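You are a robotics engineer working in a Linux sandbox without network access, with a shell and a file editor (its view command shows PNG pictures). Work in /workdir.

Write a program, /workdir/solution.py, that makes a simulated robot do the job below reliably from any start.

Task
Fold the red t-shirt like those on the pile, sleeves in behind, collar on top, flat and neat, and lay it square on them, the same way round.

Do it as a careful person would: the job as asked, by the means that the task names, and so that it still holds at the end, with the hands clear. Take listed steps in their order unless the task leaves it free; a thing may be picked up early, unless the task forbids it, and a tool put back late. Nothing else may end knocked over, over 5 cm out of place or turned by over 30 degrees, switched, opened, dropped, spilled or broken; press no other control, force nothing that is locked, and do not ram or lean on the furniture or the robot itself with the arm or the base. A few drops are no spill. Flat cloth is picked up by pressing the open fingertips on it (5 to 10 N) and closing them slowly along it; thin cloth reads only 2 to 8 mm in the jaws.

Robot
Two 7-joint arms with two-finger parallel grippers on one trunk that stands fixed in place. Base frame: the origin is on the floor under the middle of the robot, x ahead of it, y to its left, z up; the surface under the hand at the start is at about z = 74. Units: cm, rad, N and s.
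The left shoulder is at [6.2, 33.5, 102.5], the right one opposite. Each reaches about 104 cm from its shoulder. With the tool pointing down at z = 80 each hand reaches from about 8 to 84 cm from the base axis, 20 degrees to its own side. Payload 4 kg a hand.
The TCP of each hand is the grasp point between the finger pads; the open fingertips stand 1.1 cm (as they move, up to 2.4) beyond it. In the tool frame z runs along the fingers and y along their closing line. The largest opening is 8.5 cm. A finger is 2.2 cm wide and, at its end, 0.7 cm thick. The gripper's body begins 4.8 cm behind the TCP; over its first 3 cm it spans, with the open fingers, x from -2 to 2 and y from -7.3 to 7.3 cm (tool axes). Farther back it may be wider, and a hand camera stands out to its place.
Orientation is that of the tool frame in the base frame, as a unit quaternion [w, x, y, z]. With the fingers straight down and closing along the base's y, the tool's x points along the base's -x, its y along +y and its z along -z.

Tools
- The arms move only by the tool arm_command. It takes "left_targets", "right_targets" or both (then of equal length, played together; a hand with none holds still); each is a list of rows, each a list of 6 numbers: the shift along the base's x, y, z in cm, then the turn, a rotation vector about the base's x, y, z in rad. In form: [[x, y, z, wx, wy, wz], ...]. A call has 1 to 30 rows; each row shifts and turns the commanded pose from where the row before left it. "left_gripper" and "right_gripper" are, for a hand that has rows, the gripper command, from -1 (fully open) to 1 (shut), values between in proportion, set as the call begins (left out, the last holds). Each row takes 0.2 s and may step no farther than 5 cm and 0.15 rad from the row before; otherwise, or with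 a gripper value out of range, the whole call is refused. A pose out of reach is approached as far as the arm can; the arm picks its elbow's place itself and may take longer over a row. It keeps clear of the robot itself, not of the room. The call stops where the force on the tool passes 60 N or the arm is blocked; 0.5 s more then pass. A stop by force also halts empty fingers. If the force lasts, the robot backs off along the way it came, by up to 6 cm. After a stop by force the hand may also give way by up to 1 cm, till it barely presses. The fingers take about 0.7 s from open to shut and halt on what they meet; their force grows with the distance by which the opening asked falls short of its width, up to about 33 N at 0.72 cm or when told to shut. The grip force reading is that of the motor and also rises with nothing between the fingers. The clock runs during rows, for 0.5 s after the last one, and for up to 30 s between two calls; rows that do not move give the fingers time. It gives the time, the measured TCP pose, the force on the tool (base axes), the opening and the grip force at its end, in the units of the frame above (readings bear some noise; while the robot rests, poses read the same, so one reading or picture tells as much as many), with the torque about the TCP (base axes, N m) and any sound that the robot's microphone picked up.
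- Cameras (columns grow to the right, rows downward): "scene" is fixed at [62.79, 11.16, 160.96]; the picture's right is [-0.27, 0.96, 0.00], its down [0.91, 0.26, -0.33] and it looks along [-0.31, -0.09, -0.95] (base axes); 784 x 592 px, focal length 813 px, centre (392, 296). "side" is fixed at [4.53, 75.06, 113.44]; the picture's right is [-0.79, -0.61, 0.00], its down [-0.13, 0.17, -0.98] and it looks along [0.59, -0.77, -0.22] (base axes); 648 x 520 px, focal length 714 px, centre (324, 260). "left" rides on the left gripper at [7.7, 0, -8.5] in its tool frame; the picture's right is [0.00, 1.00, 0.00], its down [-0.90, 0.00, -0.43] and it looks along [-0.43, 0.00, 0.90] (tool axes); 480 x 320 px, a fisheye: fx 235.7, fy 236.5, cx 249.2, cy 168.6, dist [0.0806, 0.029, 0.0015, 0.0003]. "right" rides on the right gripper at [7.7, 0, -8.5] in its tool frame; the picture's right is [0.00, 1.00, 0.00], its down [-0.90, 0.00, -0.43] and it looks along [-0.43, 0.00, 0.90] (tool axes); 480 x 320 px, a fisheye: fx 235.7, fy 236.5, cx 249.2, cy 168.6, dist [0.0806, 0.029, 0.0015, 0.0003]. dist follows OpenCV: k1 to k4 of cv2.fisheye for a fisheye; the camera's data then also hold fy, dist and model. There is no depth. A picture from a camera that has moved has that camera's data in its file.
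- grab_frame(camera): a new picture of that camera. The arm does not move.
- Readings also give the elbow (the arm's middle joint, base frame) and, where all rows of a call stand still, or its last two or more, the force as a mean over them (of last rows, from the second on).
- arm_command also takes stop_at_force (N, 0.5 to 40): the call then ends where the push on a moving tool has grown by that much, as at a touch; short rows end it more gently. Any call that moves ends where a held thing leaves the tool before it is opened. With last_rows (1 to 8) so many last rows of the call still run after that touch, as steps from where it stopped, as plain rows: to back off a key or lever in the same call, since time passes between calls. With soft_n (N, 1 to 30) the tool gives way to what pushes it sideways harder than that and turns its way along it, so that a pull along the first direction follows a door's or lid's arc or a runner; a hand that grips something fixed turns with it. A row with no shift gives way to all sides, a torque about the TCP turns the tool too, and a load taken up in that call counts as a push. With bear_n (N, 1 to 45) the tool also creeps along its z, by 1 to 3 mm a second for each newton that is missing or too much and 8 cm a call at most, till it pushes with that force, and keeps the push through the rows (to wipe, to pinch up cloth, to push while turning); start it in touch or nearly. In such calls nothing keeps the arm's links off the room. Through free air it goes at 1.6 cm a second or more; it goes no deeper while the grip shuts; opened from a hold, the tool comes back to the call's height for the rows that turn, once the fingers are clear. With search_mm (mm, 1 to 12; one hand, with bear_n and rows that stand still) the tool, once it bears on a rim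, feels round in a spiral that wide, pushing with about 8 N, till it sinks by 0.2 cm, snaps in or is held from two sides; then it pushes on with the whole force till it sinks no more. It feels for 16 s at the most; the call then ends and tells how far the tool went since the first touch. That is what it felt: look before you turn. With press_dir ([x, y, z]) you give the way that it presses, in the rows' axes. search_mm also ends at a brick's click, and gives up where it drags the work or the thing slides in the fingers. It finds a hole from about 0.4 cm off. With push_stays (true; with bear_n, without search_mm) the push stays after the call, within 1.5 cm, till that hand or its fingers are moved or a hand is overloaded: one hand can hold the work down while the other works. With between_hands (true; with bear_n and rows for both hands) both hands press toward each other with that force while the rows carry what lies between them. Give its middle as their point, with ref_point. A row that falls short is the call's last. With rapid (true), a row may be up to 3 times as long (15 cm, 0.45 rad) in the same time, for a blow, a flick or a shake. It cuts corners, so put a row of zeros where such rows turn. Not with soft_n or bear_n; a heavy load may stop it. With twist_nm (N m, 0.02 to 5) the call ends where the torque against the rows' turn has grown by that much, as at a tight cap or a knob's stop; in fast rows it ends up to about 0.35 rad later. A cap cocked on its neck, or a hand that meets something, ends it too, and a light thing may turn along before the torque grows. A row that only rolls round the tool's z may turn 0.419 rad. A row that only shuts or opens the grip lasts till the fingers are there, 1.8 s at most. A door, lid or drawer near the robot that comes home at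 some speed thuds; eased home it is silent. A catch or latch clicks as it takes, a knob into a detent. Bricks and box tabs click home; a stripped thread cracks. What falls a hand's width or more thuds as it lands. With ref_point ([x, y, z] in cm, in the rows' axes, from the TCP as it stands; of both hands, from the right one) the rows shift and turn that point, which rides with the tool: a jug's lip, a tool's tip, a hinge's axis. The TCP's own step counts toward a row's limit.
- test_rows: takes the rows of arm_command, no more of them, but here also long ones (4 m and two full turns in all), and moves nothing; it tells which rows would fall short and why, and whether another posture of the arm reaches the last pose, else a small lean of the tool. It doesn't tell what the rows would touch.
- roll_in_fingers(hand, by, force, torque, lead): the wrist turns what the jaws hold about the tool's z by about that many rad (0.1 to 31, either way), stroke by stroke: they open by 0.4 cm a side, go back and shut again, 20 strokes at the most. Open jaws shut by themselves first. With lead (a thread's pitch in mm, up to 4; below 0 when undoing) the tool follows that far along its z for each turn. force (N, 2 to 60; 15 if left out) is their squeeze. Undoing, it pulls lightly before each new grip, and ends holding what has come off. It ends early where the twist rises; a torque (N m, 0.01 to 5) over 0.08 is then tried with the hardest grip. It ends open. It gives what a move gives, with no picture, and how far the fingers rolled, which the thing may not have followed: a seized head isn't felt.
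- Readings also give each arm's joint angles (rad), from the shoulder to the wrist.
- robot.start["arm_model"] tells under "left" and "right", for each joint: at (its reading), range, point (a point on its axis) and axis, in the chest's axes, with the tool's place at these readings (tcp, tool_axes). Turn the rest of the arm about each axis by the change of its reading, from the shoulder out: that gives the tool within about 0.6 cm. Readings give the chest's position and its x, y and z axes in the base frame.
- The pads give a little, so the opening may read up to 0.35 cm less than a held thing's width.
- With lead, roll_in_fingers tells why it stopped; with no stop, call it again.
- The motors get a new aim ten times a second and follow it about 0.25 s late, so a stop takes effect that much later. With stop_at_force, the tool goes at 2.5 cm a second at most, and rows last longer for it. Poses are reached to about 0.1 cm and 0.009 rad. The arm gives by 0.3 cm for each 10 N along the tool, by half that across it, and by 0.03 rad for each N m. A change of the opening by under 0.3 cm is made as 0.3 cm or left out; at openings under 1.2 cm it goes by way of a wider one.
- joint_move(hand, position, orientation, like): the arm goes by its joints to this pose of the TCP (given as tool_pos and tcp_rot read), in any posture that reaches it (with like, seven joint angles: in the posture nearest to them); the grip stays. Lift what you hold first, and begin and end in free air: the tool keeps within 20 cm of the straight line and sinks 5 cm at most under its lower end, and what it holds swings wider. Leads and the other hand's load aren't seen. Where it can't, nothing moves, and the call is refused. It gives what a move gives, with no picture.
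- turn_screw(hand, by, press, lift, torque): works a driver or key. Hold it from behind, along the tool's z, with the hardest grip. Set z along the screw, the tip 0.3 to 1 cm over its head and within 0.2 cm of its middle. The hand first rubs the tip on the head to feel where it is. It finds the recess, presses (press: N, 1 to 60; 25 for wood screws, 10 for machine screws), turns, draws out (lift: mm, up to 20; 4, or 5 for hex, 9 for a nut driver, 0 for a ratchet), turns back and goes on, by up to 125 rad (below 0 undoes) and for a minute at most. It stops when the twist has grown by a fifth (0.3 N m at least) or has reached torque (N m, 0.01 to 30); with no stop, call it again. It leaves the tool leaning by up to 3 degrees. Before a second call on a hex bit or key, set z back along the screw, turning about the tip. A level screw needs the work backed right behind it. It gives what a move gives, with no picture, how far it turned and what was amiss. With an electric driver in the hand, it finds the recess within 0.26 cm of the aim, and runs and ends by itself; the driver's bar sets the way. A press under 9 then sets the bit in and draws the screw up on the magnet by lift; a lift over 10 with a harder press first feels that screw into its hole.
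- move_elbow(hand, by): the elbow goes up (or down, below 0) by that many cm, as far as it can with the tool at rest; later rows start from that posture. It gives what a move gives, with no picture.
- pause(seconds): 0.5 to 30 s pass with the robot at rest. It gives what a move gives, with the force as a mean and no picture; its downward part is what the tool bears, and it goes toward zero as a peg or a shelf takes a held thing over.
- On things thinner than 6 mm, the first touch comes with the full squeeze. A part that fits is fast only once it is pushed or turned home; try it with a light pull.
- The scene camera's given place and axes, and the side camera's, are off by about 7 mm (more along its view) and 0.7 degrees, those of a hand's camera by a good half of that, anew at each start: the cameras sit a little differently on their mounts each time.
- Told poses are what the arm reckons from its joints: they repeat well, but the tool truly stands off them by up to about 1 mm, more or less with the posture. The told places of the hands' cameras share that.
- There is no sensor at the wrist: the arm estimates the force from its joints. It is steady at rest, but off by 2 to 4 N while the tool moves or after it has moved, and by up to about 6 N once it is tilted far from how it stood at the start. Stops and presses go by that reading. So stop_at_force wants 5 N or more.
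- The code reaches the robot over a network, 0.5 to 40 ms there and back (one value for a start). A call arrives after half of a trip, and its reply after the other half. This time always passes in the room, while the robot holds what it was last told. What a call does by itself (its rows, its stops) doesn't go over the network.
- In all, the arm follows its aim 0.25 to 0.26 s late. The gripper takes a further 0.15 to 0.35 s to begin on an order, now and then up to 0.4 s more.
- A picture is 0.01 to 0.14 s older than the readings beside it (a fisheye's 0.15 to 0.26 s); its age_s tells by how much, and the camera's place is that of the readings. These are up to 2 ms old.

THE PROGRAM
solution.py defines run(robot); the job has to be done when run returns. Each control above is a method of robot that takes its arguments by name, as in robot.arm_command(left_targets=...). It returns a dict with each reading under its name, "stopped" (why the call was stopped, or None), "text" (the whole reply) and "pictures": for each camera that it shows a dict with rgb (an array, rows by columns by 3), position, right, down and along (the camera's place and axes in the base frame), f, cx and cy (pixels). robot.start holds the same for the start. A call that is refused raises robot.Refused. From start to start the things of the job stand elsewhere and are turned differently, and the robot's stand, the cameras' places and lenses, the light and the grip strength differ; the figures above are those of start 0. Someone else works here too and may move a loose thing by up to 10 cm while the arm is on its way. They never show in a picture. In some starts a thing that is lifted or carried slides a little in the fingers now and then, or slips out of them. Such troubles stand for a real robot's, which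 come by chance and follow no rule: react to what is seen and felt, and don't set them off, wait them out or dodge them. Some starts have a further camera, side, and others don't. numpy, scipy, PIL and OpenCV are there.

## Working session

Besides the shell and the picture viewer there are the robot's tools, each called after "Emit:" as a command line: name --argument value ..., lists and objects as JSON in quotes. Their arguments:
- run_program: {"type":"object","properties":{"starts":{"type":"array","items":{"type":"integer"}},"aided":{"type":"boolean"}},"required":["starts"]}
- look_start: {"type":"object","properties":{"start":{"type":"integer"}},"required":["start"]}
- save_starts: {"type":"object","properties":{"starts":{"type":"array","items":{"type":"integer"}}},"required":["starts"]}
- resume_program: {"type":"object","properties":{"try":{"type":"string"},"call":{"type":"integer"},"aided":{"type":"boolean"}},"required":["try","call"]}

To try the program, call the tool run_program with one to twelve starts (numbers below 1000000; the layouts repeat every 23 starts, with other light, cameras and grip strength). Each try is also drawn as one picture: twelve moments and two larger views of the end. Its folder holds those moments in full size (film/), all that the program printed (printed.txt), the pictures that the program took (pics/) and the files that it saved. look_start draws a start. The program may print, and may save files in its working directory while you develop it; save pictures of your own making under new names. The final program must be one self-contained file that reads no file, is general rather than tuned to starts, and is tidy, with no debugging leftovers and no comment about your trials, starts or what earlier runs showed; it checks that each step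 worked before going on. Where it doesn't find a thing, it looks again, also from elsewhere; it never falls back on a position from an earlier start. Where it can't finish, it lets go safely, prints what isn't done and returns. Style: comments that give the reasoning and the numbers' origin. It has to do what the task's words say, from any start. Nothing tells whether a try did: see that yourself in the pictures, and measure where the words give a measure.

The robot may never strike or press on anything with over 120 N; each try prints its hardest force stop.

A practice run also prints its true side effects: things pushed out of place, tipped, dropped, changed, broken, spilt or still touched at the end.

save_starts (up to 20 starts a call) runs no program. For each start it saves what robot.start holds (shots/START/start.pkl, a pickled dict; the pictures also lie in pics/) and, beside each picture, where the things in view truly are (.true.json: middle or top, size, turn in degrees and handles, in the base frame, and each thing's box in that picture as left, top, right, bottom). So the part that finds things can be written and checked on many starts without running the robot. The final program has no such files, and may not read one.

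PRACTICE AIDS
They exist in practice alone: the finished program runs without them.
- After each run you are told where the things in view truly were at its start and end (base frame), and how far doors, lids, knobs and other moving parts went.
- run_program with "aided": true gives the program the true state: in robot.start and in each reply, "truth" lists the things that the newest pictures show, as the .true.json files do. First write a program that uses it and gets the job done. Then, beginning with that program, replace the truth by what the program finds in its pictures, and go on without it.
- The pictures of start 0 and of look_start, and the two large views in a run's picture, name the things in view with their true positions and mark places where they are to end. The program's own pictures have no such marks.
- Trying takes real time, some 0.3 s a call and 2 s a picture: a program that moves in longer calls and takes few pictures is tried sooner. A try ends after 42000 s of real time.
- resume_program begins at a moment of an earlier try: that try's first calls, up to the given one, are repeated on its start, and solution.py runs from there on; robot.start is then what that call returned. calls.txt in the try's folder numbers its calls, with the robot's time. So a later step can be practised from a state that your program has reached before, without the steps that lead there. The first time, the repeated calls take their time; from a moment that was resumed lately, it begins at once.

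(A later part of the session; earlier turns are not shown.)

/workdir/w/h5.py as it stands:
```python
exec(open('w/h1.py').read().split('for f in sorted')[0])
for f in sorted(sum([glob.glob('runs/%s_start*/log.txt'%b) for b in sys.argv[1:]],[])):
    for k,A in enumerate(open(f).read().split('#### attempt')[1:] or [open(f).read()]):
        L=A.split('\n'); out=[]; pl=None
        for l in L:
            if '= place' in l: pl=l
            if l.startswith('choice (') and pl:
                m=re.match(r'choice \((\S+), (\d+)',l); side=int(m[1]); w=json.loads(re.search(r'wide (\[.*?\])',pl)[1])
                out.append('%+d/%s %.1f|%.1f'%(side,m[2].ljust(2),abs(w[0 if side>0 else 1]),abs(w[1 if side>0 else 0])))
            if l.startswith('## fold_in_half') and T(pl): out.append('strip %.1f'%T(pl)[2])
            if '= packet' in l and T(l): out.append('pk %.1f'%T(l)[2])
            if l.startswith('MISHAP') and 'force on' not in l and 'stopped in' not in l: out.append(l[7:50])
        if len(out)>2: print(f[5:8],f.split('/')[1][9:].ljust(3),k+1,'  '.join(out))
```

```bash
cd /workdir; ls runs/022_start230; python3 w/h2.py 022; python3 w/h5.py 022; grep -H -E "weak|reshut" runs/022_start*/log.txt; cat w/sheet.py w/crop.py
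```

```text
calls.txt
d01_survey.png
d02_pile.png
d03_shirt_fetch_back.png
d04_pinch_draw_out.png
d05_pinch_draw_out.png
d06_shirt_lay_by_corners.png
d07_pinch_lay_by_corners.png
d08_shirt_lay_by_corners.png
d09_pile.png
d10_pinch_lay_by_hem.png
d11_shirt_lay_by_hem.png
d12_shirt_lay_by_hem.png
d13_pinch_take_side.png
d14_led_take_side_scene.jpg
d15_led_take_side_side.jpg
d16_led_take_side_scene.jpg
d17_led_take_side_side.jpg
d18_shirt_take_side.png
d19_take_side_scene.jpg
d20_take_side_side.jpg
d21_pinch_take_side.png
d22_led_take_side_scene.jpg
d23_led_take_side_side.jpg
d24_led_take_side_scene.jpg
d25_led_take_side_side.jpg
d26_shirt_take_side.png
d27_take_side_scene.jpg
d28_take_side_side.jpg
d29_pinch_take_side.png
d30_led_take_side_scene.jpg
d31_led_take_side_side.jpg
d32_shirt_take_side.png
d33_take_side_scene.jpg
d34_take_side_side.jpg
d35_pinch_fold_in_half.png
d36_led_fold_in_half_scene.jpg
d37_led_fold_in_half_side.jpg
d38_led_fold_in_half_scene.jpg
d39_led_fold_in_half_side.jpg
d40_pile.png
d41_shirt_fold_in_half.png
d42_packet_scene.jpg
d43_packet_side.jpg
d44_pinch_lay_on_pile.png
d45_led_lay_on_pile_scene.jpg
d46_led_lay_on_pile_side.jpg
d47_led_lay_on_pile_scene.jpg
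d48_led_lay_on_pile_side.jpg
d49_led_lay_on_pile_scene.jpg
d50_led_lay_on_pile_side.jpg
d51_result.png
d52_result_scene.jpg
d53_result_side.jpg
film
film.png
log.txt
pics
printed.txt
solution.py
022 230 pull 12 hem0 [20.7 -0.3] dpull [-13.6   0.6] dfold [ 1.7 -0.1] neck -0.2 -0.3 -1.6 rel -1.9 [('0.28', '33.3'), ('0.28', '33.8')] ['0.52', '0.44'] top 81.2
022 231 pull 20 hem0 [20.5  0.5] dpull [-21.2   1.4] dfold [ 3.8 -1.2] neck 1.2 0.9 2.7 rel 1.4 [('0.21', '34.1'), ('0.21', '33.6')] ['0.44', '0.47'] BAD
022 231 pull 20 hem0 [20.6  1.4] dpull [-20.9   0.5] dfold [ 1.7 -0. ] neck 0.4 0.1 0.3 rel -0.7 [('0.21', '33.3'), ('0.29', '33.9')] ['0.65', '0.44'] top 82.1
022 233 pull 12 hem0 [20.7  0.8] dpull [-13.4   0.3] dfold [ 2.  -0.1] neck -0.0 -0.6 0.3 rel 0.1 [('0.2', '39.1'), ('0.33', '39.1')] ['0.63', '0.63'] top 81.4
022 235 pull 12 hem0 [21.  -0.1] dpull [-14.9   4.8] dfold [ 1.6 -0.1] neck 0.9 0.7 3.8 rel -1.8 [('0.41', '42.5'), ('0.17', '43.0')] ['0.36', '0.36'] top 81.8
022 237 pull 12 hem0 [21.  1.] dpull [-13.9  -1.6] dfold [ 2.9 -0.4] neck -0.2 -0.3 -1.3 rel 0.9 [('0.3', '31.4'), ('0.3', '31.7')] ['0.55', '0.55'] top 82.1
022 238 pull 12 hem0 [21.   1.7] dpull [-13.5  -0.5] dfold [ 2.7 -0.2] neck -0.7 -0.6 -2.4 rel -1.1 [('0.21', '25.5'), ('0.21', '26.1')] ['0.56', '0.53'] top 82.0
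022 240 pull 0  hem0 [21.  -0.1] dpull [0. 0.] dfold [2.2 0.9] neck -0.2 -0.2 -0.3 rel -1.0 [('0.2', '41.7'), ('0.4', '10.9')] ['0.6', '0.6'] top 82.1
022 242 pull 8  hem0 [20.6  0.2] dpull [-9.6  0.5] dfold [ 2.1 -0.1] neck -0.2 0.3 0.1 rel -0.2 [('0.33', '33.4'), ('0.18', '34.3')] ['0.55', '0.63'] top 81.5
022 243 pull 16 hem0 [21.3  0.2] dpull [-17.7  -0.8] dfold [ 1.9 -0.9] neck 0.4 0.8 -1.0 rel 0.3 [('0.23', '21.9'), ('0.32', '22.1')] ['0.59', '0.72'] top 81.9
022 245 pull 12 hem0 [20.4 -0.3] dpull [-13.3  -0.2] dfold [ 1.8 -0. ] neck 0.9 0.5 1.0 rel 0.3 [('0.19', '31.9'), ('0.29', '31.8')] ['0.64', '0.56'] top 82.0
022 249 pull 20 hem0 [20.2 -0.2] dpull [-20.7   0.6] dfold [1.1 0.1] neck -0.6 0.0 0.9 rel 0.8 [('0.36', '25.5'), ('0.31', '25.8')] ['0.68', '0.44'] top 81.5
022 250 pull 16 hem0 [20.2  1.4] dpull [-17.2  -0.6] dfold [2.  0.3] neck -0.3 -0.2 -0.5 rel 0.1 [('0.28', '41.2'), ('0.32', '42.2')] ['0.66', '0.53'] top 81.9
022 230 1 -1/11 18.5|19.4  +1/13 23.1|20.0  -1/0  24.2|10.2  strip 77.4  pk 77.5  pk 81.2
022 231 1 +1/11 24.1|19.5  -1/15 24.9|22.5  +1/0  23.8|10.6  strip 78.2  pk 77.9  the folded shirt is not square  pk 82.8
022 231 2 +1/11 19.9|18.4  -1/13 18.3|21.0  +1/0  22.9|10.7  strip 78.7  pk 77.6  pk 82.1
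022 233 1 +1/13 20.8|21.5  -1/13 24.9|19.8  +1/0  23.0|9.3  strip 77.6  pk 77.3  pk 81.4
022 235 1 -1/13 22.9|23.0  +1/13 24.9|23.7  -1/0  23.7|9.6  strip 78.3  pk 77.8  pk 81.8
022 237 1 +1/13 20.4|20.1  -1/13 24.9|19.1  +1/0  19.2|8.8  strip 78.1  pk 78.0  pk 82.1
022 238 1 +1/13 20.4|22.3  -1/13 25.4|19.0  +1/0  23.1|9.4  strip 77.3  pk 77.3  pk 82.0
022 240 1 +1/13 24.3|19.6  -1/13 24.3|22.2  +1/0  23.2|9.3  strip 77.7  pk 78.2  pk 82.1
022 242 1 -1/13 20.4|22.2  +1/13 23.1|20.9  -1/0  23.9|10.2  strip 77.0  pk 77.4  pk 81.5
022 243 1 +1/13 24.3|20.1  -1/15 24.0|26.1  +1/0  23.5|10.9  strip 77.6  pk 77.3  pk 81.9
022 245 1 -1/11 23.0|19.5  +1/13 23.9|21.6  -1/0  23.6|9.5  strip 78.0  pk 77.8  pk 82.0
022 249 1 +1/11 21.6|18.6  -1/18 24.9|21.2  +1/6  23.6|9.4  strip 79.5  pk 77.9  pk 81.5
022 250 1 +1/13 20.4|20.5  -1/13 25.1|20.6  +1/0  19.9|8.9  strip 77.3  pk 77.9  pk 81.9
runs/022_start230/log.txt:   weak [(0.44, 7.5)]
runs/022_start230/log.txt:   reshut [(0.44, 7.1)]
runs/022_start230/log.txt:   weak [(0.36, 12.2)]
runs/022_start230/log.txt:   reshut [(0.36, 12.3)]
runs/022_start230/log.txt:   weak [(0.52, 8.2), (0.44, 12.3)]
runs/022_start230/log.txt:   reshut [(0.52, 8.7), (0.44, 12.4)]
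runs/022_start233/log.txt:   weak [(0.63, 10.1)]
runs/022_start233/log.txt:   reshut [(0.59, 9.3)]
runs/022_start233/log.txt:   weak [(0.23, 10.8)]
runs/022_start233/log.txt:   reshut [(0.23, 10.9)]
runs/022_start233/log.txt:   weak [(0.59, 11.5), (0.4, 7.7)]
runs/022_start233/log.txt:   reshut [(0.59, 11.9), (0.4, 7.0)]
runs/022_start235/log.txt:   weak [(0.48, 5.3)]
runs/022_start235/log.txt:   reshut [(0.48, 5.4)]
runs/022_start238/log.txt:   weak [(0.63, 12.8)]
runs/022_start238/log.txt:   reshut [(0.63, 12.0)]
runs/022_start238/log.txt:   weak [(0.63, 10.5), (0.49, 3.2)]
runs/022_start238/log.txt:   reshut [(0.63, 10.2), (0.49, 3.1)]
runs/022_start238/log.txt:   weak [(0.38, 6.4)]
runs/022_start238/log.txt:   reshut [(0.38, 5.9)]
runs/022_start240/log.txt:   weak [(0.47, 6.9)]
runs/022_start240/log.txt:   reshut [(0.45, 6.7)]
runs/022_start240/log.txt:   weak [(0.4, 12.3)]
runs/022_start240/log.txt:   reshut [(0.4, 10.9)]
runs/022_start243/log.txt:   weak [(0.79, 6.7)]
runs/022_start243/log.txt:   reshut [(0.76, 6.1)]
runs/022_start243/log.txt:   weak [(0.72, 8.6), (0.36, 7.5)]
runs/022_start243/log.txt:   reshut [(0.72, 8.8), (0.36, 7.5)]
runs/022_start243/log.txt:   weak [(0.52, 5.0), (0.52, 4.4)]
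runs/022_start243/log.txt:   reshut [(0.52, 4.5), (0.52, 3.7)]
runs/022_start250/log.txt:   weak [(0.32, 5.1)]
runs/022_start250/log.txt:   reshut [(0.21, 41.4)]
runs/022_start250/log.txt:   weak [(0.45, 4.0)]
runs/022_start250/log.txt:   reshut [(0.32, 41.6)]
runs/022_start250/log.txt:   weak [(0.45, 9.1), (0.49, 8.0)]
runs/022_start250/log.txt:   reshut [(0.45, 10.3), (0.45, 6.2)]
import sys,glob,cv2,numpy as np,os
# sheet.py out cols w h files...
out,cols,w,h=sys.argv[1],int(sys.argv[2]),int(sys.argv[3]),int(sys.argv[4])
ims=[]
for f in sys.argv[5:]:
    im=cv2.imread(f); k=min(w/im.shape[1],h/im.shape[0]); im=cv2.resize(im,None,fx=k,fy=k,interpolation=cv2.INTER_AREA if k<1 else cv2.INTER_CUBIC)
    o=np.zeros((h,w,3),np.uint8); o[:im.shape[0],:im.shape[1]]=im[:h,:w]
    p=f.split('/'); cv2.putText(o,(p[1] if len(p)>2 else '')+' '+p[-1][:-4],(3,14),0,0.45,(0,255,255),1); ims.append(o)
while len(ims)%cols: ims.append(0*ims[0])
cv2.imwrite(out,np.vstack([np.hstack(ims[i:i+cols]) for i in range(0,len(ims),cols)]))
import sys,cv2,numpy as np
# crop.py out cols size files... : crops round the red area
out,cols,S=sys.argv[1],int(sys.argv[2]),int(sys.argv[3])
ims=[]
for f in sys.argv[4:]:
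    im=cv2.imread(f); b,g,r=[im[...,i].astype(float)+4 for i in range(3)]
    m=((np.log(r*b/g/g)>0.3)&(np.log(r/g)>0.45)).astype(np.uint8); m=cv2.morphologyEx(m,cv2.MORPH_OPEN,np.ones((5,5),np.uint8))
    n,lab,st,_=cv2.connectedComponentsWithStats(m)
    if n>1:
        x,y,w,h,_=st[1+np.argmax(st[1:,4])]; s=int(max(w,h)*1.25)+10; cx,cy=x+w//2,y+h//2
        p=cv2.copyMakeBorder(im,s,s,s,s,0); im=p[cy+s-s//2:cy+s+s//2,cx+s-s//2:cx+s+s//2]
    o=cv2.resize(im,(S,S),interpolation=cv2.INTER_CUBIC)
    p=f.split('/'); cv2.putText(o,(p[1] if len(p)>2 else '').replace('_start','/')+' '+p[-1][:-4],(3,14),0,0.45,(0,255,255),1); ims.append(o)
while len(ims)%cols: ims.append(0*ims[0])
cv2.imwrite(out,np.vstack([np.hstack(ims[i:i+cols]) for i in range(0,len(ims),cols)]))
```

```bash
cd /workdir; f=""; for d in runs/022_start*; do f="$f $(ls $d/d*_result_scene.jpg | tail -1)"; done; python3 w/crop.py /tmp/r1.png 4 400 $f; f=""; for d in runs/022_start*; do f="$f $(ls $d/d*_result.png | tail -1)"; done; python3 w/crop.py /tmp/r2.png 4 400 $f; grep -H "= result" runs/022_start*/log.txt | cut -c1-330; grep -H -E "swing|offsets" runs/022_start23[15]/log.txt
```

```text
runs/022_start230/log.txt:   = result lo [-10.76, -9.89] hi [12.02, 10.45] pile [10.92, 8.99] area 426.04 TRUTH c[[65.3, -15.9, 79.1], [65.1, -24.7, 79.1], [60.6, -15.3, 79.2], [59.0, -24.7, 79.4]] n[69.9, -22.4, 78.5] open 0.3 top 81.2
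runs/022_start231/log.txt:   = result lo [-10.56, -12.35] hi [10.62, 9.88] pile [10.85, 8.9] area 384.32 TRUTH c[[75.5, -10.2, 78.3], [73.7, -13.5, 78.6], [65.0, -12.3, 78.6], [59.0, -1.0, 77.5]] n[75.9, -5.4, 78.3] open 0.27 top 82.8
runs/022_start231/log.txt:   = result lo [-10.54, -9.5] hi [11.66, 9.87] pile [10.81, 8.91] area 400.48 TRUTH c[[73.5, -0.2, 79.2], [74.8, -7.8, 79.3], [73.8, -12.1, 79.5], [67.5, -9.9, 78.6]] n[76.5, -4.8, 78.3] open 0.28 top 82.1
runs/022_start233/log.txt:   = result lo [-11.11, -9.77] hi [11.49, 9.43] pile [10.83, 8.96] area 409.36 TRUTH c[[54.2, -26.3, 79.0], [54.7, -33.8, 78.9], [50.8, -25.3, 79.5], [48.9, -35.3, 79.5]] n[58.0, -31.5, 78.3] open 0.29 top 81.4
runs/022_start235/log.txt:   = result lo [-11.35, -10.29] hi [12.35, 9.5] pile [10.96, 9.0] area 418.36 TRUTH c[[57.7, -24.2, 79.1], [55.6, -32.1, 79.1], [51.3, -25.8, 78.6], [49.1, -31.1, 79.3]] n[61.3, -32.0, 78.3] open 0.3 top 81.8
runs/022_start237/log.txt:   = result lo [-10.83, -9.51] hi [11.65, 9.45] pile [10.87, 8.97] area 389.12 TRUTH c[[66.0, -30.0, 79.1], [69.2, -37.5, 78.8], [59.5, -29.9, 80.0], [63.6, -40.4, 79.5]] n[70.8, -32.5, 78.3] open 0.28 top 82.1
runs/022_start238/log.txt:   = result lo [-10.08, -10.93] hi [11.56, 9.3] pile [11.01, 9.06] area 402.12 TRUTH c[[55.4, -25.0, 79.0], [54.4, -32.1, 79.2], [50.7, -24.2, 79.5], [47.3, -33.3, 79.4]] n[57.5, -32.3, 78.3] open 0.28 top 82.0
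runs/022_start240/log.txt:   = result lo [-9.93, -9.66] hi [11.45, 9.69] pile [10.9, 8.97] area 379.32 TRUTH c[[57.5, -39.7, 79.4], [62.4, -45.7, 79.1], [51.4, -41.6, 80.3], [49.9, -49.7, 78.6]] n[61.9, -42.6, 78.4] open 0.26 top 82.1
runs/022_start242/log.txt:   = result lo [-10.64, -10.49] hi [12.27, 9.43] pile [10.97, 9.03] area 425.32 TRUTH c[[65.2, -51.3, 79.3], [61.6, -60.3, 79.0], [56.9, -50.2, 78.6], [58.0, -57.7, 79.1]] n[66.3, -58.1, 78.3] open 0.3 top 81.5
runs/022_start243/log.txt:   = result lo [-11.21, -10.16] hi [11.13, 9.96] pile [10.95, 9.03] area 409.68 TRUTH c[[56.7, -63.0, 79.0], [50.6, -69.5, 79.1], [50.6, -62.3, 79.2], [47.3, -64.6, 78.6]] n[56.5, -67.4, 78.3] open 0.29 top 81.9
runs/022_start245/log.txt:   = result lo [-10.23, -10.32] hi [11.85, 9.19] pile [10.86, 8.94] area 399.96 TRUTH c[[49.4, -22.3, 79.3], [50.6, -29.5, 79.0], [43.2, -24.5, 79.4], [45.8, -28.6, 79.6]] n[54.3, -24.3, 78.3] open 0.28 top 82.0
runs/022_start249/log.txt:   = result lo [-10.96, -9.2] hi [11.2, 10.26] pile [10.86, 9.04] area 395.2 TRUTH c[[73.1, 5.5, 79.1], [75.4, 0.3, 79.2], [67.4, -0.7, 79.0], [69.9, -3.7, 79.0]] n[77.7, 4.5, 78.3] open 0.28 top 81.5
runs/022_start250/log.txt:   = result lo [-10.34, -9.03] hi [11.9, 9.68] pile [10.93, 8.98] area 385.68 TRUTH c[[63.3, -28.8, 79.2], [64.2, -34.5, 79.3], [59.5, -27.5, 79.6], [57.2, -31.1, 79.1]] n[68.6, -32.2, 78.5] open 0.27 top 81.9
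runs/022_start231/log.txt:   = offsets [0, 2, 4, 6, 8] [-0.8, -0.7, -0.65, -0.65, -0.7]
runs/022_start231/log.txt:   = offsets [0, 2, 4, 6, 8, 10, 12, 14, 16, 18] [0.25, 0.4, 0.45, 0.55, 0.6, 0.45, 0.8, 0.85, 0.65, 0.65]
runs/022_start231/log.txt:   = swing 1.71
runs/022_start231/log.txt:   = offsets [0, 2, 4, 6, 8] [-0.5, -0.45, -0.45, -0.55, -0.5]
runs/022_start231/log.txt:   = offsets [0, 2, 4, 6, 8, 10, 12, 14, 16, 18] [-0.2, -0.2, -0.15, -0.25, -0.1, -0.1, -0.05, -0.1, -0.1, -0.05]
runs/022_start231/log.txt:   = swing 0.49
runs/022_start235/log.txt:   = offsets [0, 2, 4, 6, 8, 10, 12, 14, 16] [0.95, 0.9, 1.0, 1.25, 1.05, 1.1, 1.1, 1.3, 1.6]
runs/022_start235/log.txt:   = offsets [0, 2, 4, 6, 8, 10, 12, 14, 16] [2.2, 2.4, 2.7, 3.1, 3.2, 3.35, 3.5, 3.85, 4.55]
runs/022_start235/log.txt:   = swing 3.22
```

View /tmp/r1.png

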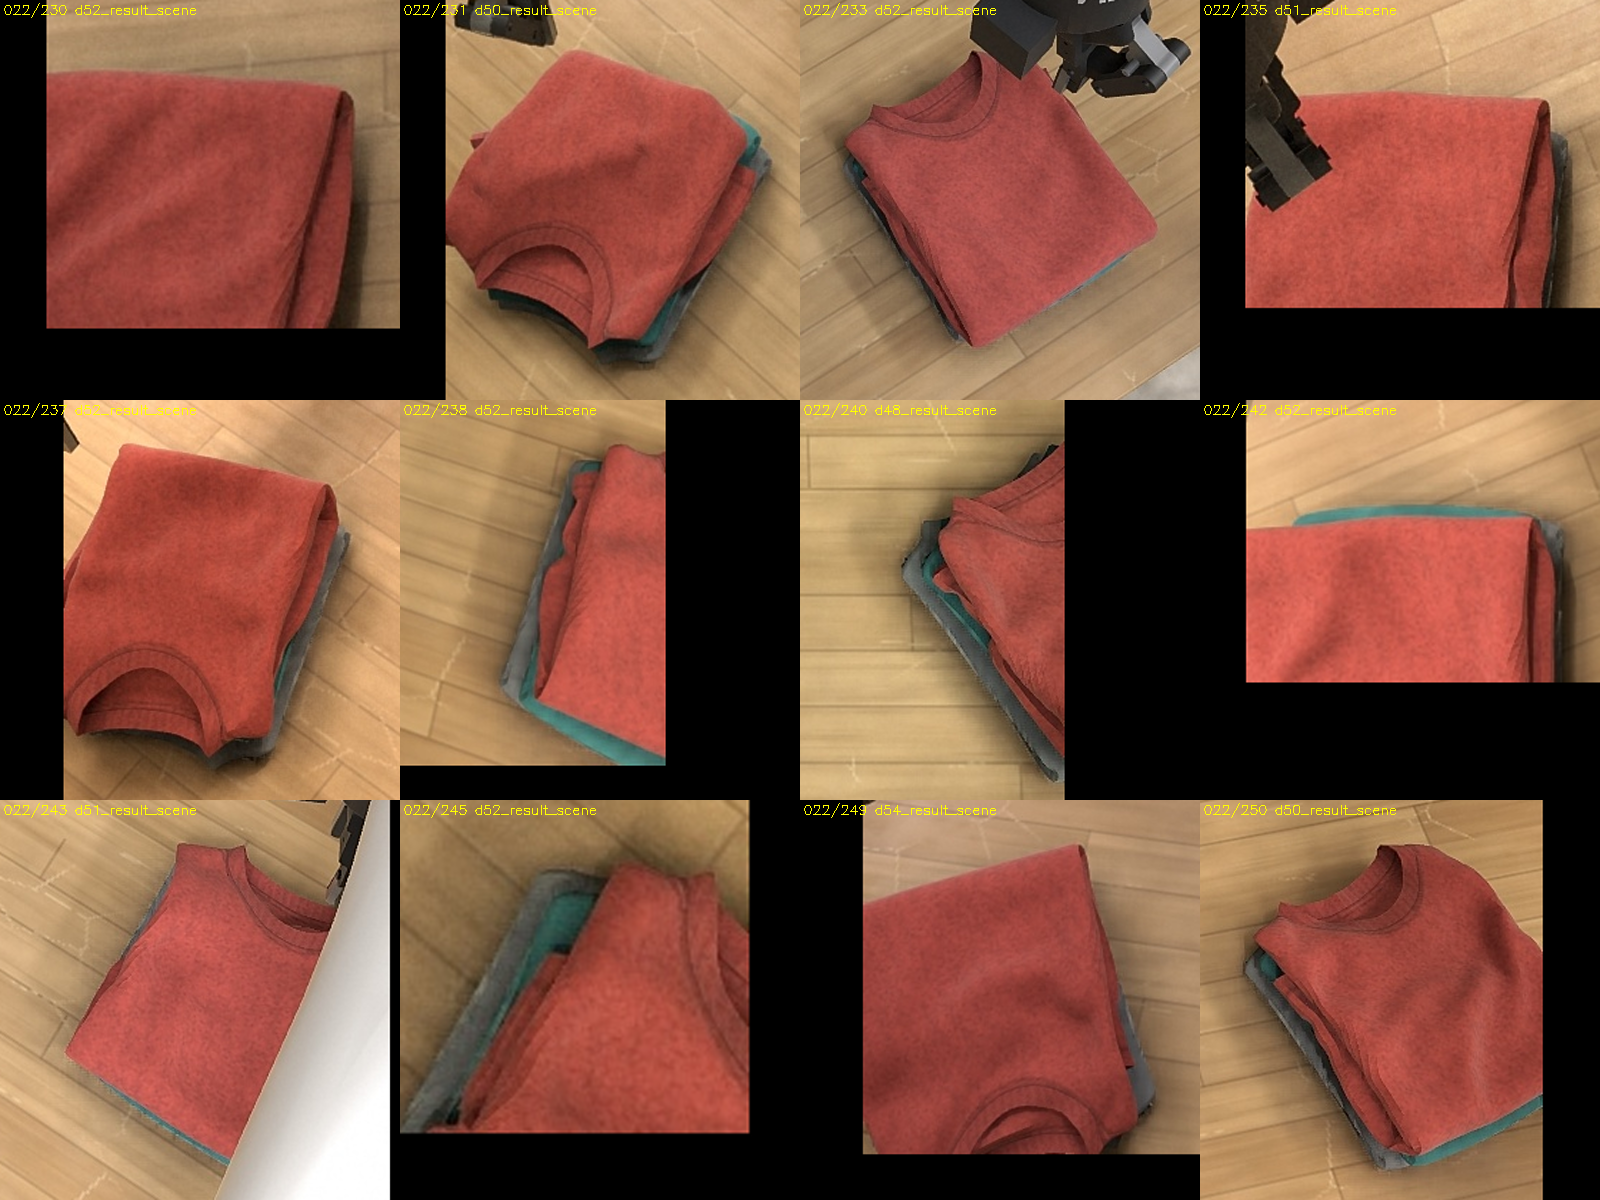

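View /tmp/r2.png

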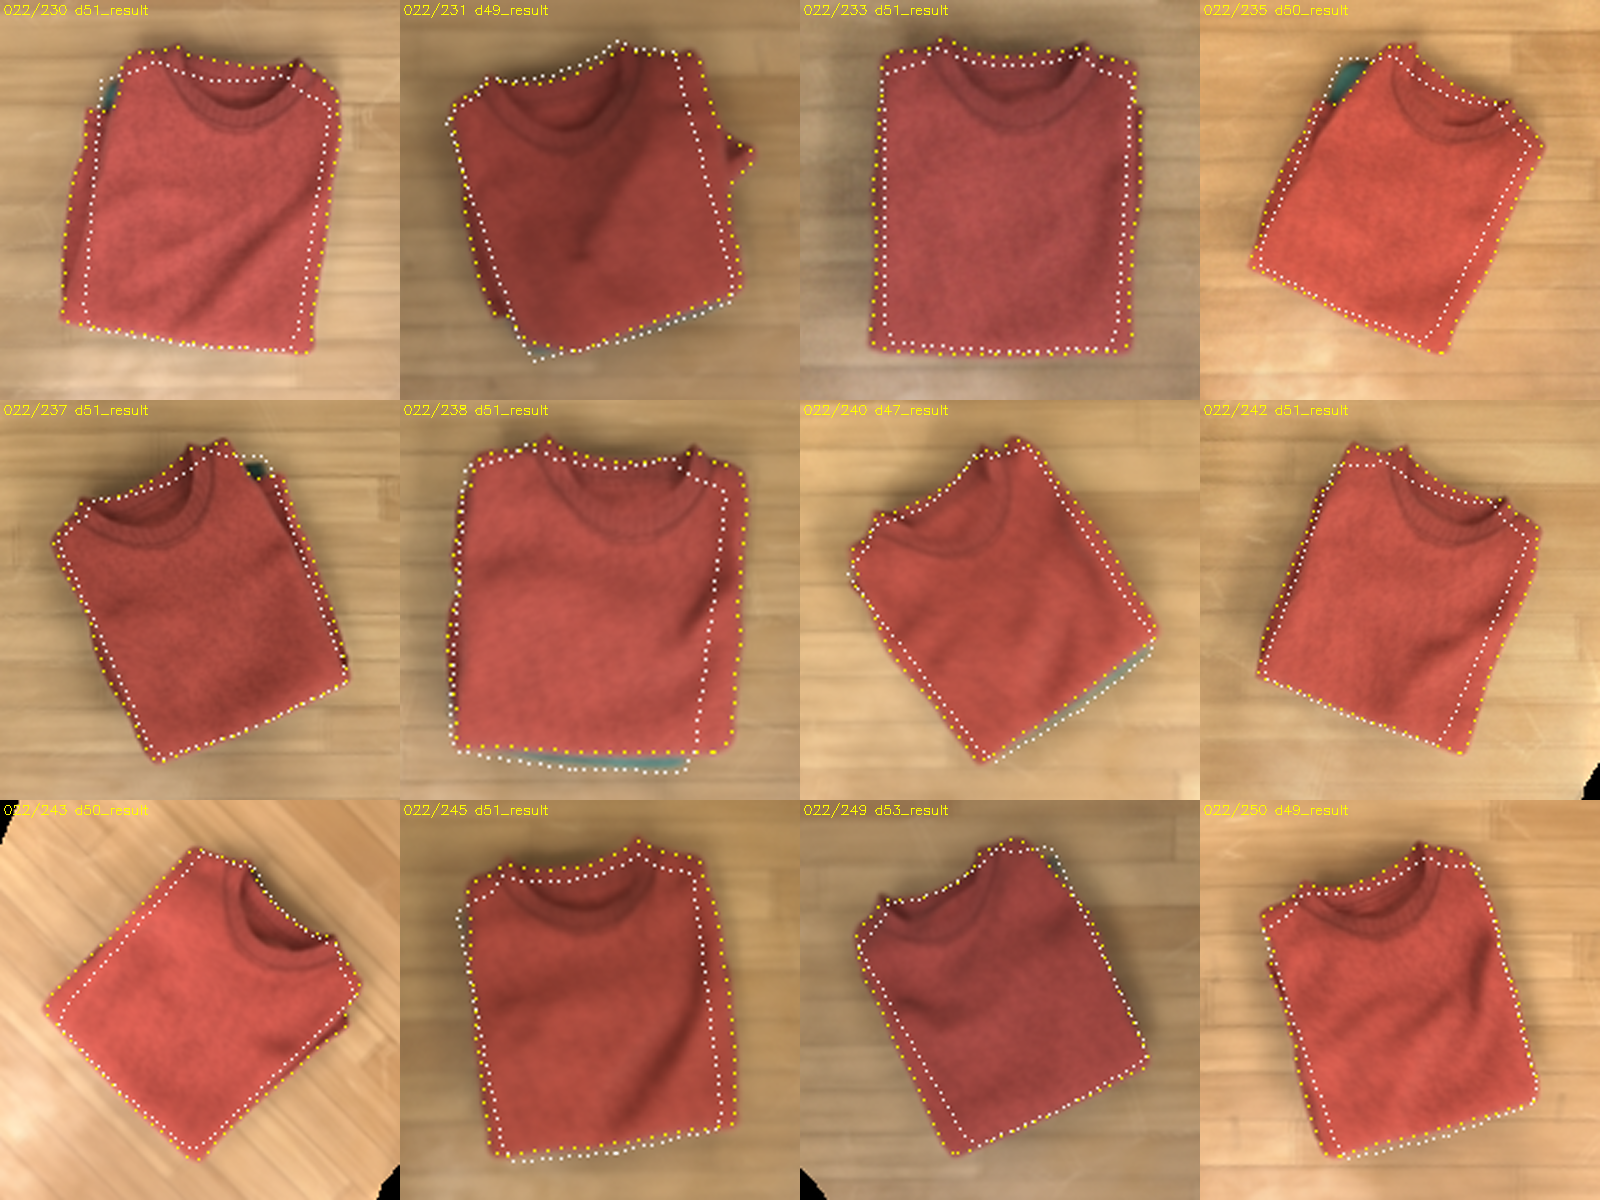

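```bash
cd /workdir; ls runs/022_start231 | sort -V | tr '\n' ' '; grep -E "^##|   = |got|choice|MISHAP" runs/022_start231/log.txt | cut -c1-260 | head -60
```

```text
calls.txt d01_survey.png d02_pile.png d03_shirt_fetch_back.png d04_pinch_draw_out.png d05_pinch_draw_out.png d06_shirt_lay_by_corners.png d07_pinch_lay_by_corners.png d08_shirt_lay_by_corners.png d09_pile.png d10_pinch_lay_by_hem.png d11_shirt_lay_by_hem.png d12_shirt_lay_by_hem.png d13_pinch_take_side.png d14_led_take_side_scene.jpg d15_led_take_side_side.jpg d16_shirt_take_side.png d17_take_side_scene.jpg d18_take_side_side.jpg d19_pinch_take_side.png d20_led_take_side_scene.jpg d21_led_take_side_side.jpg d22_led_take_side_scene.jpg d23_led_take_side_side.jpg d24_shirt_take_side.png d25_take_side_scene.jpg d26_take_side_side.jpg d27_pinch_take_side.png d28_led_take_side_scene.jpg d29_led_take_side_side.jpg d30_shirt_take_side.png d31_take_side_scene.jpg d32_take_side_side.jpg d33_pinch_fold_in_half.png d34_led_fold_in_half_scene.jpg d35_led_fold_in_half_side.jpg d36_led_fold_in_half_scene.jpg d37_led_fold_in_half_side.jpg d38_pile.png d39_shirt_fold_in_half.png d40_packet_scene.jpg d41_packet_side.jpg d42_pinch_lay_on_pile.png d43_led_lay_on_pile_scene.jpg d44_led_lay_on_pile_side.jpg d45_led_lay_on_pile_scene.jpg d46_led_lay_on_pile_side.jpg d47_led_lay_on_pile_scene.jpg d48_led_lay_on_pile_side.jpg d49_result.png d50_result_scene.jpg d51_result_side.jpg d52_shirt_fetch_back.png d53_pinch_draw_out.png d54_shirt_draw_out.png d55_pile.png d56_pinch_draw_out.png d57_pinch_draw_out.png d58_shirt_lay_by_corners.png d59_pinch_lay_by_corners.png d60_shirt_lay_by_corners.png d61_pile.png d62_pinch_lay_by_hem.png d63_shirt_lay_by_hem.png d64_pinch_turn_over.png d65_shirt_lay_by_corners.png d66_pinch_lay_by_corners.png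 d67_shirt_lay_by_corners.png d68_pile.png d69_pinch_lay_by_hem.png d70_shirt_lay_by_hem.png d71_shirt_lay_by_hem.png d72_pinch_take_side.png d73_led_take_side_scene.jpg d74_led_take_side_side.jpg d75_shirt_take_side.png d76_take_side_scene.jpg d77_take_side_side.jpg d78_pinch_take_side.png d79_led_take_side_scene.jpg d80_led_take_side_side.jpg d81_led_take_side_scene.jpg d82_led_take_side_side.jpg d83_shirt_take_side.png d84_take_side_scene.jpg d85_take_side_side.jpg d86_pinch_take_side.png d87_led_take_side_scene.jpg d88_led_take_side_side.jpg d89_shirt_take_side.png d90_take_side_scene.jpg d91_take_side_side.jpg d92_pinch_fold_in_half.png d93_led_fold_in_half_scene.jpg d94_led_fold_in_half_side.jpg d95_led_fold_in_half_scene.jpg d96_led_fold_in_half_side.jpg d97_pile.png d98_shirt_fold_in_half.png d99_packet_scene.jpg d100_packet_side.jpg d101_pinch_lay_on_pile.png d102_led_lay_on_pile_scene.jpg d103_led_lay_on_pile_side.jpg d104_led_lay_on_pile_scene.jpg d105_led_lay_on_pile_side.jpg d106_led_lay_on_pile_scene.jpg d107_led_lay_on_pile_side.jpg d108_result.png d109_result_scene.jpg d110_result_side.jpg film film.png log.txt pics printed.txt solution.py #### attempt 1
## survey t 0.0 real 0
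  t=14.0 dt=2.5 rows=2 real=7 stopped in row 2 (left hand): the force on the tool changed by as much as was asked; the commanded pose now lies on the row's line, as far along as the tool got L [49.97,14.02,76.39] F[-1.3,0.4,1.8] w=0.0 g=27.0 J[0.3,0.8,-0.2,1.7
      ! stopped in row 2 (left hand): the force on the tool changed by as much as was asked; the commanded pose now lies on the row's line, as far along as the tool got
MISHAP stopped in row 2 (left hand): the force on the tool changed by as much as was asked; the commanded pose now lies on the row's line, as far along as the tool got
  t=24.6 dt=4.4 rows=3 real=15 stopped in row 2 (right hand): the force on the tool changed by as much as was asked; the commanded pose now lies on the row's line, as far along as the tool got R [67.49,-8.44,80.16] F[-1.4,0.5,2.1] w=0.0 g=24.4 J[0.5,1.1,0.4,0.
      ! stopped in row 2 (right hand): the force on the tool changed by as much as was asked; the commanded pose now lies on the row's line, as far along as the tool got
MISHAP stopped in row 2 (right hand): the force on the tool changed by as much as was asked; the commanded pose now lies on the row's line, as far along as the tool got
## fetch_back t 52.3 real 178
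   = match [55.62, 18.5, -3.14] 0.23 area 339.76 hem [32.57, 20.4] strain 14.47 5.27 0.1 span 20.86
## draw_out t 56.7 real 194
   got (0.6, 15.3, 0.0)
   got (0.39, 33.4, 0.0)
## lay_by_corners t 82.6 real 1139
   = match [73.17, 35.99, -0.84] 0.46 area 912.96 hem [26.66, 1.05] strain 0.08 0.01 1735.13 span 45.65
   got (0.65, 18.4, 0.3) (0.36, 4.0, 0.18)
## lay_by_corners t 108.3 real 1776
   = match [55.2, 33.27, -0.07] 0.6 area 1057.28 hem [0.62, 0.92] strain 0.29 0.0 110.3 span 44.44
## lay_by_hem t 131.6 real 2099
   got (0.39, 12.2, 0.0) (0.39, 7.4, 0.56)
   = place [63.86, 25.04, 0.7] misfit 0.41 ends [-21.88, 21.92] wide [23.68, -19.82] edges [14.7, 16.0, 16.1, 18.7, 23.5, 17.9] [14.7, 15.9, 15.7, 19.1, 19.7, 16.6] TRUTH c[[70.0, 50.1, 74.2], [89.5, 26.8, 74.9], [64.1, 1.6, 75.9], [39.9, 34.7, 75.1]] n[47.7, 
   = front 2.48
   = place [64.03, 24.94, 0.71] misfit 0.44 ends [-21.98, 21.79] wide [24.05, -19.54] edges [14.7, 16.2, 16.5, 19.3, 23.8, 18.1] [14.7, 15.9, 15.7, 18.5, 19.7, 16.4] TRUTH c[[70.0, 50.1, 74.2], [89.5, 26.8, 74.9], [64.1, 1.6, 75.9], [39.9, 34.7, 75.1]] n[47.7,
## take_side t 169.7 real 2696
choice (1, 11, 'right') 9.6
   got (0.23, 33.7, 0.49) (0.52, 7.1, 0.08)
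   = place [56.75, 34.59, 0.74] misfit 0.42 ends [-21.62, 21.84] wide [22.5, -24.92] edges [15.2, 15.9, 16.3, 21.7, 21.1, 13.9] [14.9, 16.2, 16.3, 21.3, 24.2, 17.6] TRUTH c[[62.1, 59.4, 74.2], [82.3, 37.3, 75.2], [64.0, 8.8, 75.3], [34.8, 44.5, 70.5]] n[41.3, 
## take_side t 194.6 real 3160
choice (-1, 15, 'right') 6.85
   got (0.16, 33.9, 0.27) (0.31, 34.0, 0.25)
   = place [67.77, 23.96, 0.7] misfit 0.26 ends [-21.39, 21.55] wide [23.8, -10.61] edges [14.9, 15.3, 15.8, 20.8, 23.5, 17.4] [9.0, 9.2, 9.4, 9.3, 9.9, 10.6] TRUTH c[[74.0, 49.3, 74.2], [85.6, 34.5, 75.7], [56.0, 16.9, 76.3], [43.6, 33.8, 75.5]] n[52.8, 10.5,
## take_side t 215.7 real 3525
choice (1, 0, 'right') 4.62
   got (0.31, 33.8, 0.53) (0.31, 33.5, 0.08)
   = place [67.91, 24.43, 0.73] misfit 0.35 ends [-21.48, 21.45] wide [9.09, -9.09] edges [9.1, 8.9, 8.4, 8.6, 8.8, 9.1] [8.4, 8.6, 9.0, 9.0, 9.0, 9.1] TRUTH c[[81.4, 40.7, 75.3], [84.3, 36.3, 75.7], [56.8, 16.2, 75.7], [62.2, 16.1, 78.2]] n[51.8, 11.6, 74.2] 
## fold_in_half t 236.1 real 3833
choice 20 4.24
   got (0.21, 34.1, 0.21) (0.21, 33.6, 0.2)
   = offsets [0, 2, 4, 6, 8] [-0.8, -0.7, -0.65, -0.65, -0.7]
   = offsets [0, 2, 4, 6, 8, 10, 12, 14, 16, 18] [0.25, 0.4, 0.45, 0.55, 0.6, 0.45, 0.8, 0.85, 0.65, 0.65]
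   = swing 1.71
   = packet [61.74, 22.11, 0.62] size 21.01 18.55 misfit 0.19 edges [9.4, 9.0, 9.0, 8.8] [9.2, 9.3, 9.1, 8.7] TRUTH c[[68.7, 29.2, 75.0], [70.8, 24.8, 75.2], [62.8, 25.5, 75.6], [59.7, 20.9, 74.5]] n[68.6, 28.7, 75.6] open 0.26 top 77.9
## lay_on_pile t 267.2 real 4364
   got (0.44, 34.5, 0.28) (0.47, 33.7, 0.47)
## check_result t 284.9 real 5020
MISHAP the folded shirt is not square
   = packet [67.09, -8.53, 0.25] size 21.15 22.05 misfit 0.61 edges [9.5, 9.9, 10.5, 9.2] [9.8, 10.0, 11.9, 8.9] TRUTH c[[75.5, -10.2, 78.3], [73.7, -13.5, 78.6], [65.0, -12.3, 78.6], [59.0, -1.0, 77.5]] n[75.9, -5.4, 78.3] open 0.27 top 82.8
   = result lo [-10.56, -12.35] hi [10.62, 9.88] pile [10.85, 8.9] area 384.32 TRUTH c[[75.5, -10.2, 78.3], [73.7, -13.5, 78.6], [65.0, -12.3, 78.6], [59.0, -1.0, 77.5]] n[75.9, -5.4, 78.3] open 0.27 top 82.8
## put_down t 297.3 real 5068
#### attempt 2
## fetch_back t 304.1 real 5086
## draw_out t 307.8 real 5099
   got (0.47, 5.1, 0.2)
   = match [64.93, 33.43, -0.35] 0.3 area 465.92 hem [23.48, 30.36] strain 0.0 0.0 457.47 span 32.93
## draw_out t 347.2 real 5550
   got (0.57, 6.5, 0.0)
   got (0.39, 33.7, 0.04)
## lay_by_corners t 374.1 real 5931
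   = match [76.38, 35.82, 0.56] 0.49 area 763.28 hem [5.85, 25.2] strain 1570.01 0.0 105.92 span 44.19
   got (0.29, 33.4, 0.0) (0.47, 33.7, 0.46)
```

```bash
cd /workdir/runs/022_start231; python3 ../../w/crop.py /tmp/r1.png 5 320 d30_shirt_take_side.png d31*.jpg d32*.jpg d34*.jpg d35*.jpg d36*.jpg d37*.jpg d40*.jpg d41*.jpg d42*.png d43*.jpg d44*.jpg d45*.jpg d46*.jpg d47*.jpg d48*.jpg d49*.png d108*.png d109*.jpg d110*.jpg
```

```text
(no output)
```

View /tmp/r1.png

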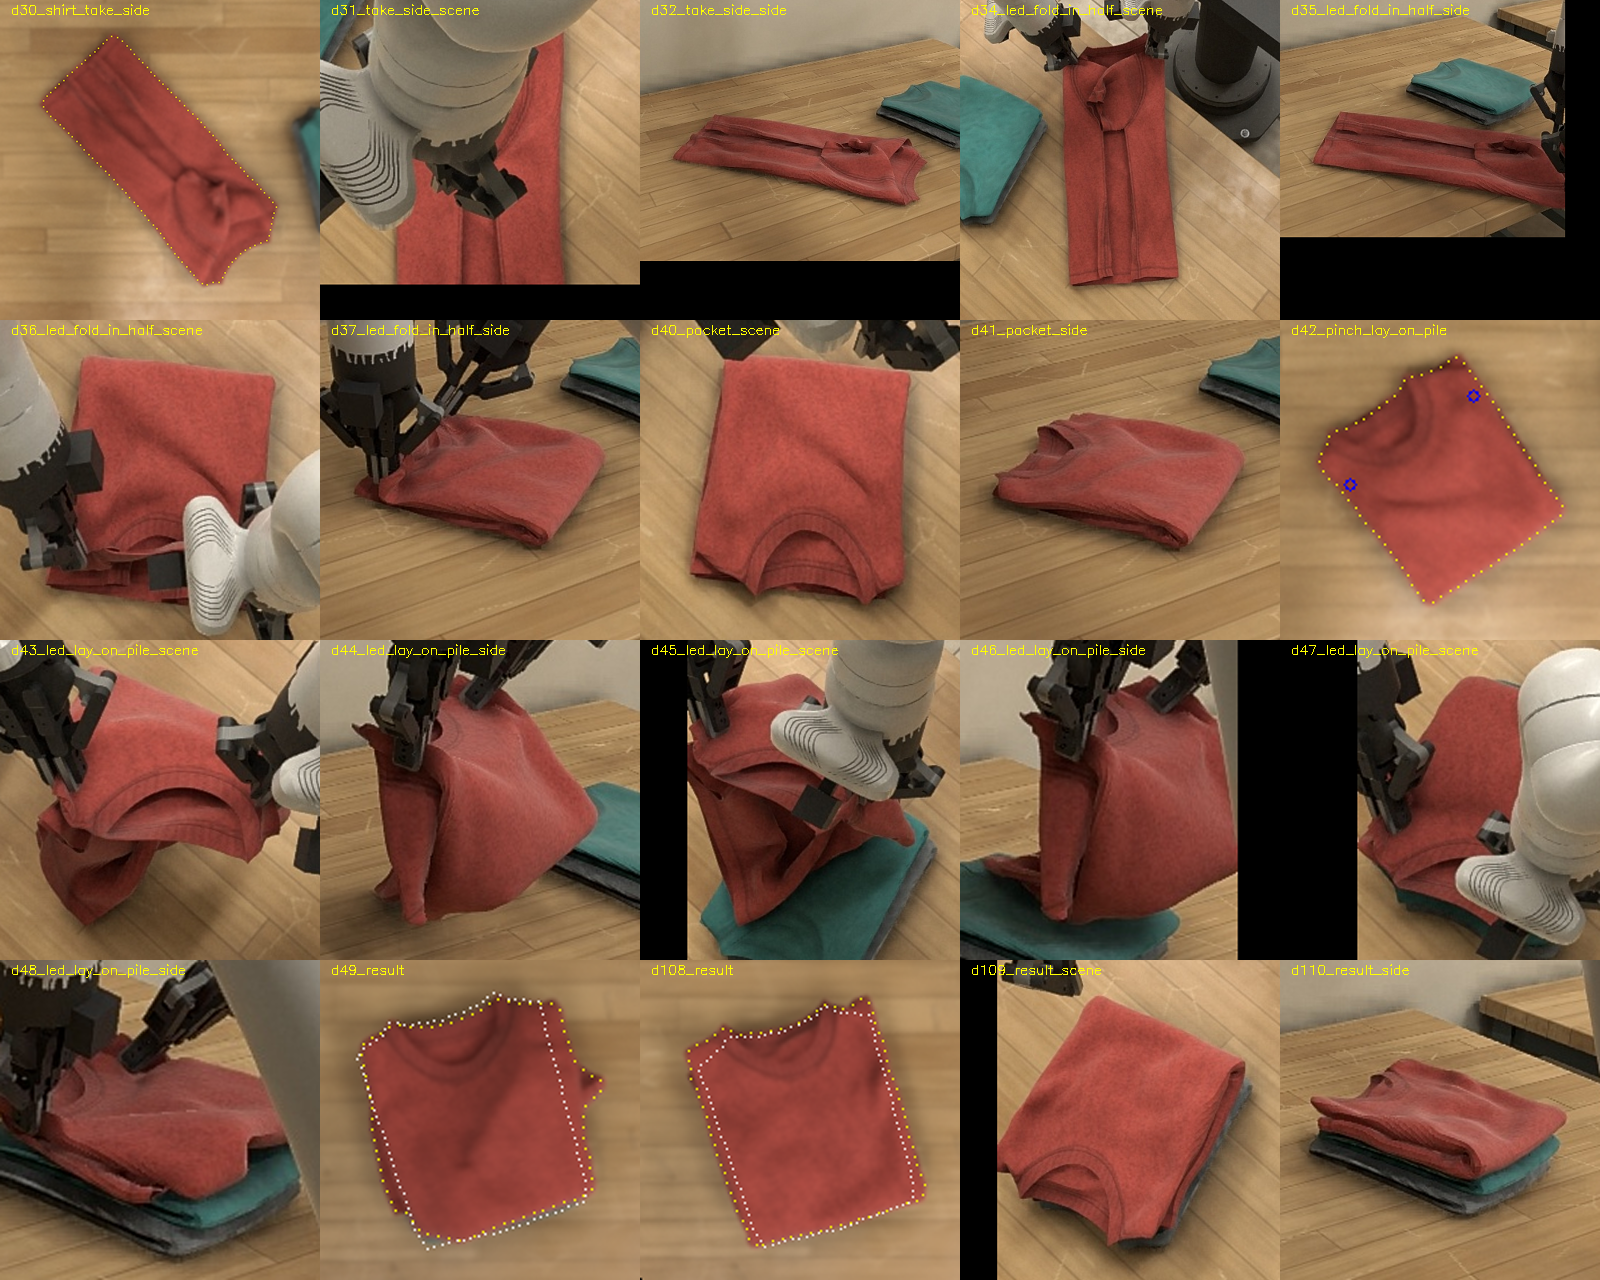

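```bash
cd /workdir; for b in 018 019 020 021 022; do for d in runs/${b}_start*; do python3 - $d <<'E'
import sys,re
L=open(sys.argv[1]+'/log.txt').read().split('\n')
for i,l in enumerate(L):
    if '= result' in l:
        j=max(k for k in range(i) if L[k].startswith('## check_result'))
        ctx=[x for x in L[j:i+3] if x.startswith('MISHAP') or x.startswith('SOFT')]
        pk=[x for x in L[j:i] if '= packet' in x]
        mf=re.search(r'size (\S+) (\S+) misfit (\S+)',pk[-1]).groups() if pk else ''
        g=[x for x in L[:j] if x.startswith('   got')][-1]
        top=re.search(r'top (\S+)',l)
        print(sys.argv[1][5:],top and top[1],mf,g.strip(),ctx)
E
done; done 2>&1 | sort -k2 -n | cut -c1-200
```

```text
  File "<stdin>", line 2, in <module>
FileNotFoundError: [Errno 2] No such file or directory: 'runs/018_start23/log.txt'
Traceback (most recent call last):
022_start230 81.2 ('22.77', '20.33', '0.36') got (0.52, 33.8, 0.28) (0.44, 34.1, 0.46) []
022_start233 81.4 ('22.6', '19.2', '0.21') got (0.63, 38.7, 0.28) (0.63, 39.1, 0.36) []
022_start242 81.5 ('22.97', '20.29', '0.24') got (0.55, 33.8, 0.36) (0.63, 34.0, 0.28) []
022_start249 81.5 ('22.17', '19.1', '0.26') got (0.68, 26.1, 0.28) (0.44, 25.9, 0.59) []
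020_start79 81.6 ('20.2', '24.18', '0.86') got (0.73, 25.9, 0.28) (0.73, 16.8, 0.36) ['SOFT the folded shirt is not square', "SOFT the folded shirt is not of the pile's size", 'SOFT the shirt does not
020_start91 81.6 ('21.57', '18.89', '0.2') got (0.43, 30.8, 0.28) (0.6, 30.9, 0.5) ['MISHAP forced']
021_start105 81.6 ('22.27', '19.32', '0.27') got (0.51, 32.2, 0.52) (0.61, 33.1, 0.28) []
021_start134 81.6 ('21.47', '19.8', '0.23') got (0.77, 20.6, 0.28) (0.51, 21.2, 0.49) []
019_start58 81.7  got (0.44, 37.2, 0.56) (0.64, 31.3, 0.28) []
021_start97 81.7 ('21.55', '20.02', '0.23') got (0.79, 20.9, 0.28) (0.65, 13.9, 0.41) []
020_start70 81.8 ('22.9', '18.86', '0.2') got (0.43, 23.0, 0.28) (0.59, 23.0, 0.52) ['MISHAP forced']
020_start78 81.8 ('21.61', '19.58', '0.28') got (0.44, 40.2, 0.28) (0.44, 39.9, 0.54) ['MISHAP forced']
021_start98 81.8 ('22.65', '20.24', '0.21') got (0.59, 27.2, 0.28) (0.73, 12.7, 0.46) []
022_start235 81.8 ('23.64', '19.78', '0.33') got (0.77, 40.9, 0.28) (0.84, 42.6, 0.32) []
019_start49 81.9  got (0.72, 27.8, 0.28) (0.48, 37.5, 0.61) []
020_start73 81.9 ('22.82', '20.14', '0.27') got (0.56, 34.3, 0.28) (0.48, 33.9, 0.63) ['MISHAP forced']
020_start85 81.9 ('21.7', '20.2', '0.25') got (0.43, 28.8, 0.28) (0.51, 29.0, 0.44) ['MISHAP forced']
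022_start243 81.9 ('22.4', '20.05', '0.19') got (0.59, 21.9, 0.57) (0.72, 21.7, 0.28) []
022_start250 81.9 ('22.31', '18.45', '0.23') got (0.66, 41.5, 0.28) (0.53, 42.2, 0.43) []
019_start48 82.0  got (0.84, 12.2, 0.28) (0.57, 38.3, 0.56) []
022_start238 82.0 ('21.41', '20.23', '0.22') got (0.56, 25.6, 0.28) (0.53, 26.2, 0.38) []
022_start245 82.0 ('22.14', '19.41', '0.25') got (0.64, 32.0, 0.28) (0.56, 31.9, 0.43) []
022_start231 82.1 ('22.2', '19.37', '0.19') got (0.65, 33.6, 0.28) (0.44, 33.9, 0.52) []
022_start237 82.1 ('22.44', '19.01', '0.24') got (0.55, 32.0, 0.28) (0.55, 31.6, 0.4) []
022_start240 82.1 ('21.37', '19.36', '0.21') got (0.6, 41.4, 0.28) (0.6, 41.4, 0.49) []
020_start83 82.2 ('21.37', '19.08', '0.25') got (1.01, 24.5, 0.28) (0.57, 27.2, 0.46) ['MISHAP forced']
021_start104 82.2 ('22.11', '19.66', '0.26') got (0.53, 31.4, 0.38) (0.65, 31.9, 0.28) []
022_start231 82.8 ('21.15', '22.05', '0.61') got (0.44, 34.5, 0.28) (0.47, 33.7, 0.47) ['MISHAP the folded shirt is not square']
019_start59 83.0  got (0.77, 37.9, 0.28) (0.67, 22.5, 0.5) []
020_start71 83.0 ('22.64', '21.04', '0.54') got (0.7, 7.2, 0.28) (0.9, 11.3, 0.37) ['SOFT the folded shirt is not square', 'MISHAP forced']
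019_start65 84.9  got (0.85, 20.0, 0.3) (0.75, 9.9, 0.28) []
019_start47 85.1  got (0.44, 10.2, 0.5) (0.2, 31.6, 0.28) ['SOFT the shirt does not lie square on the pile']
```

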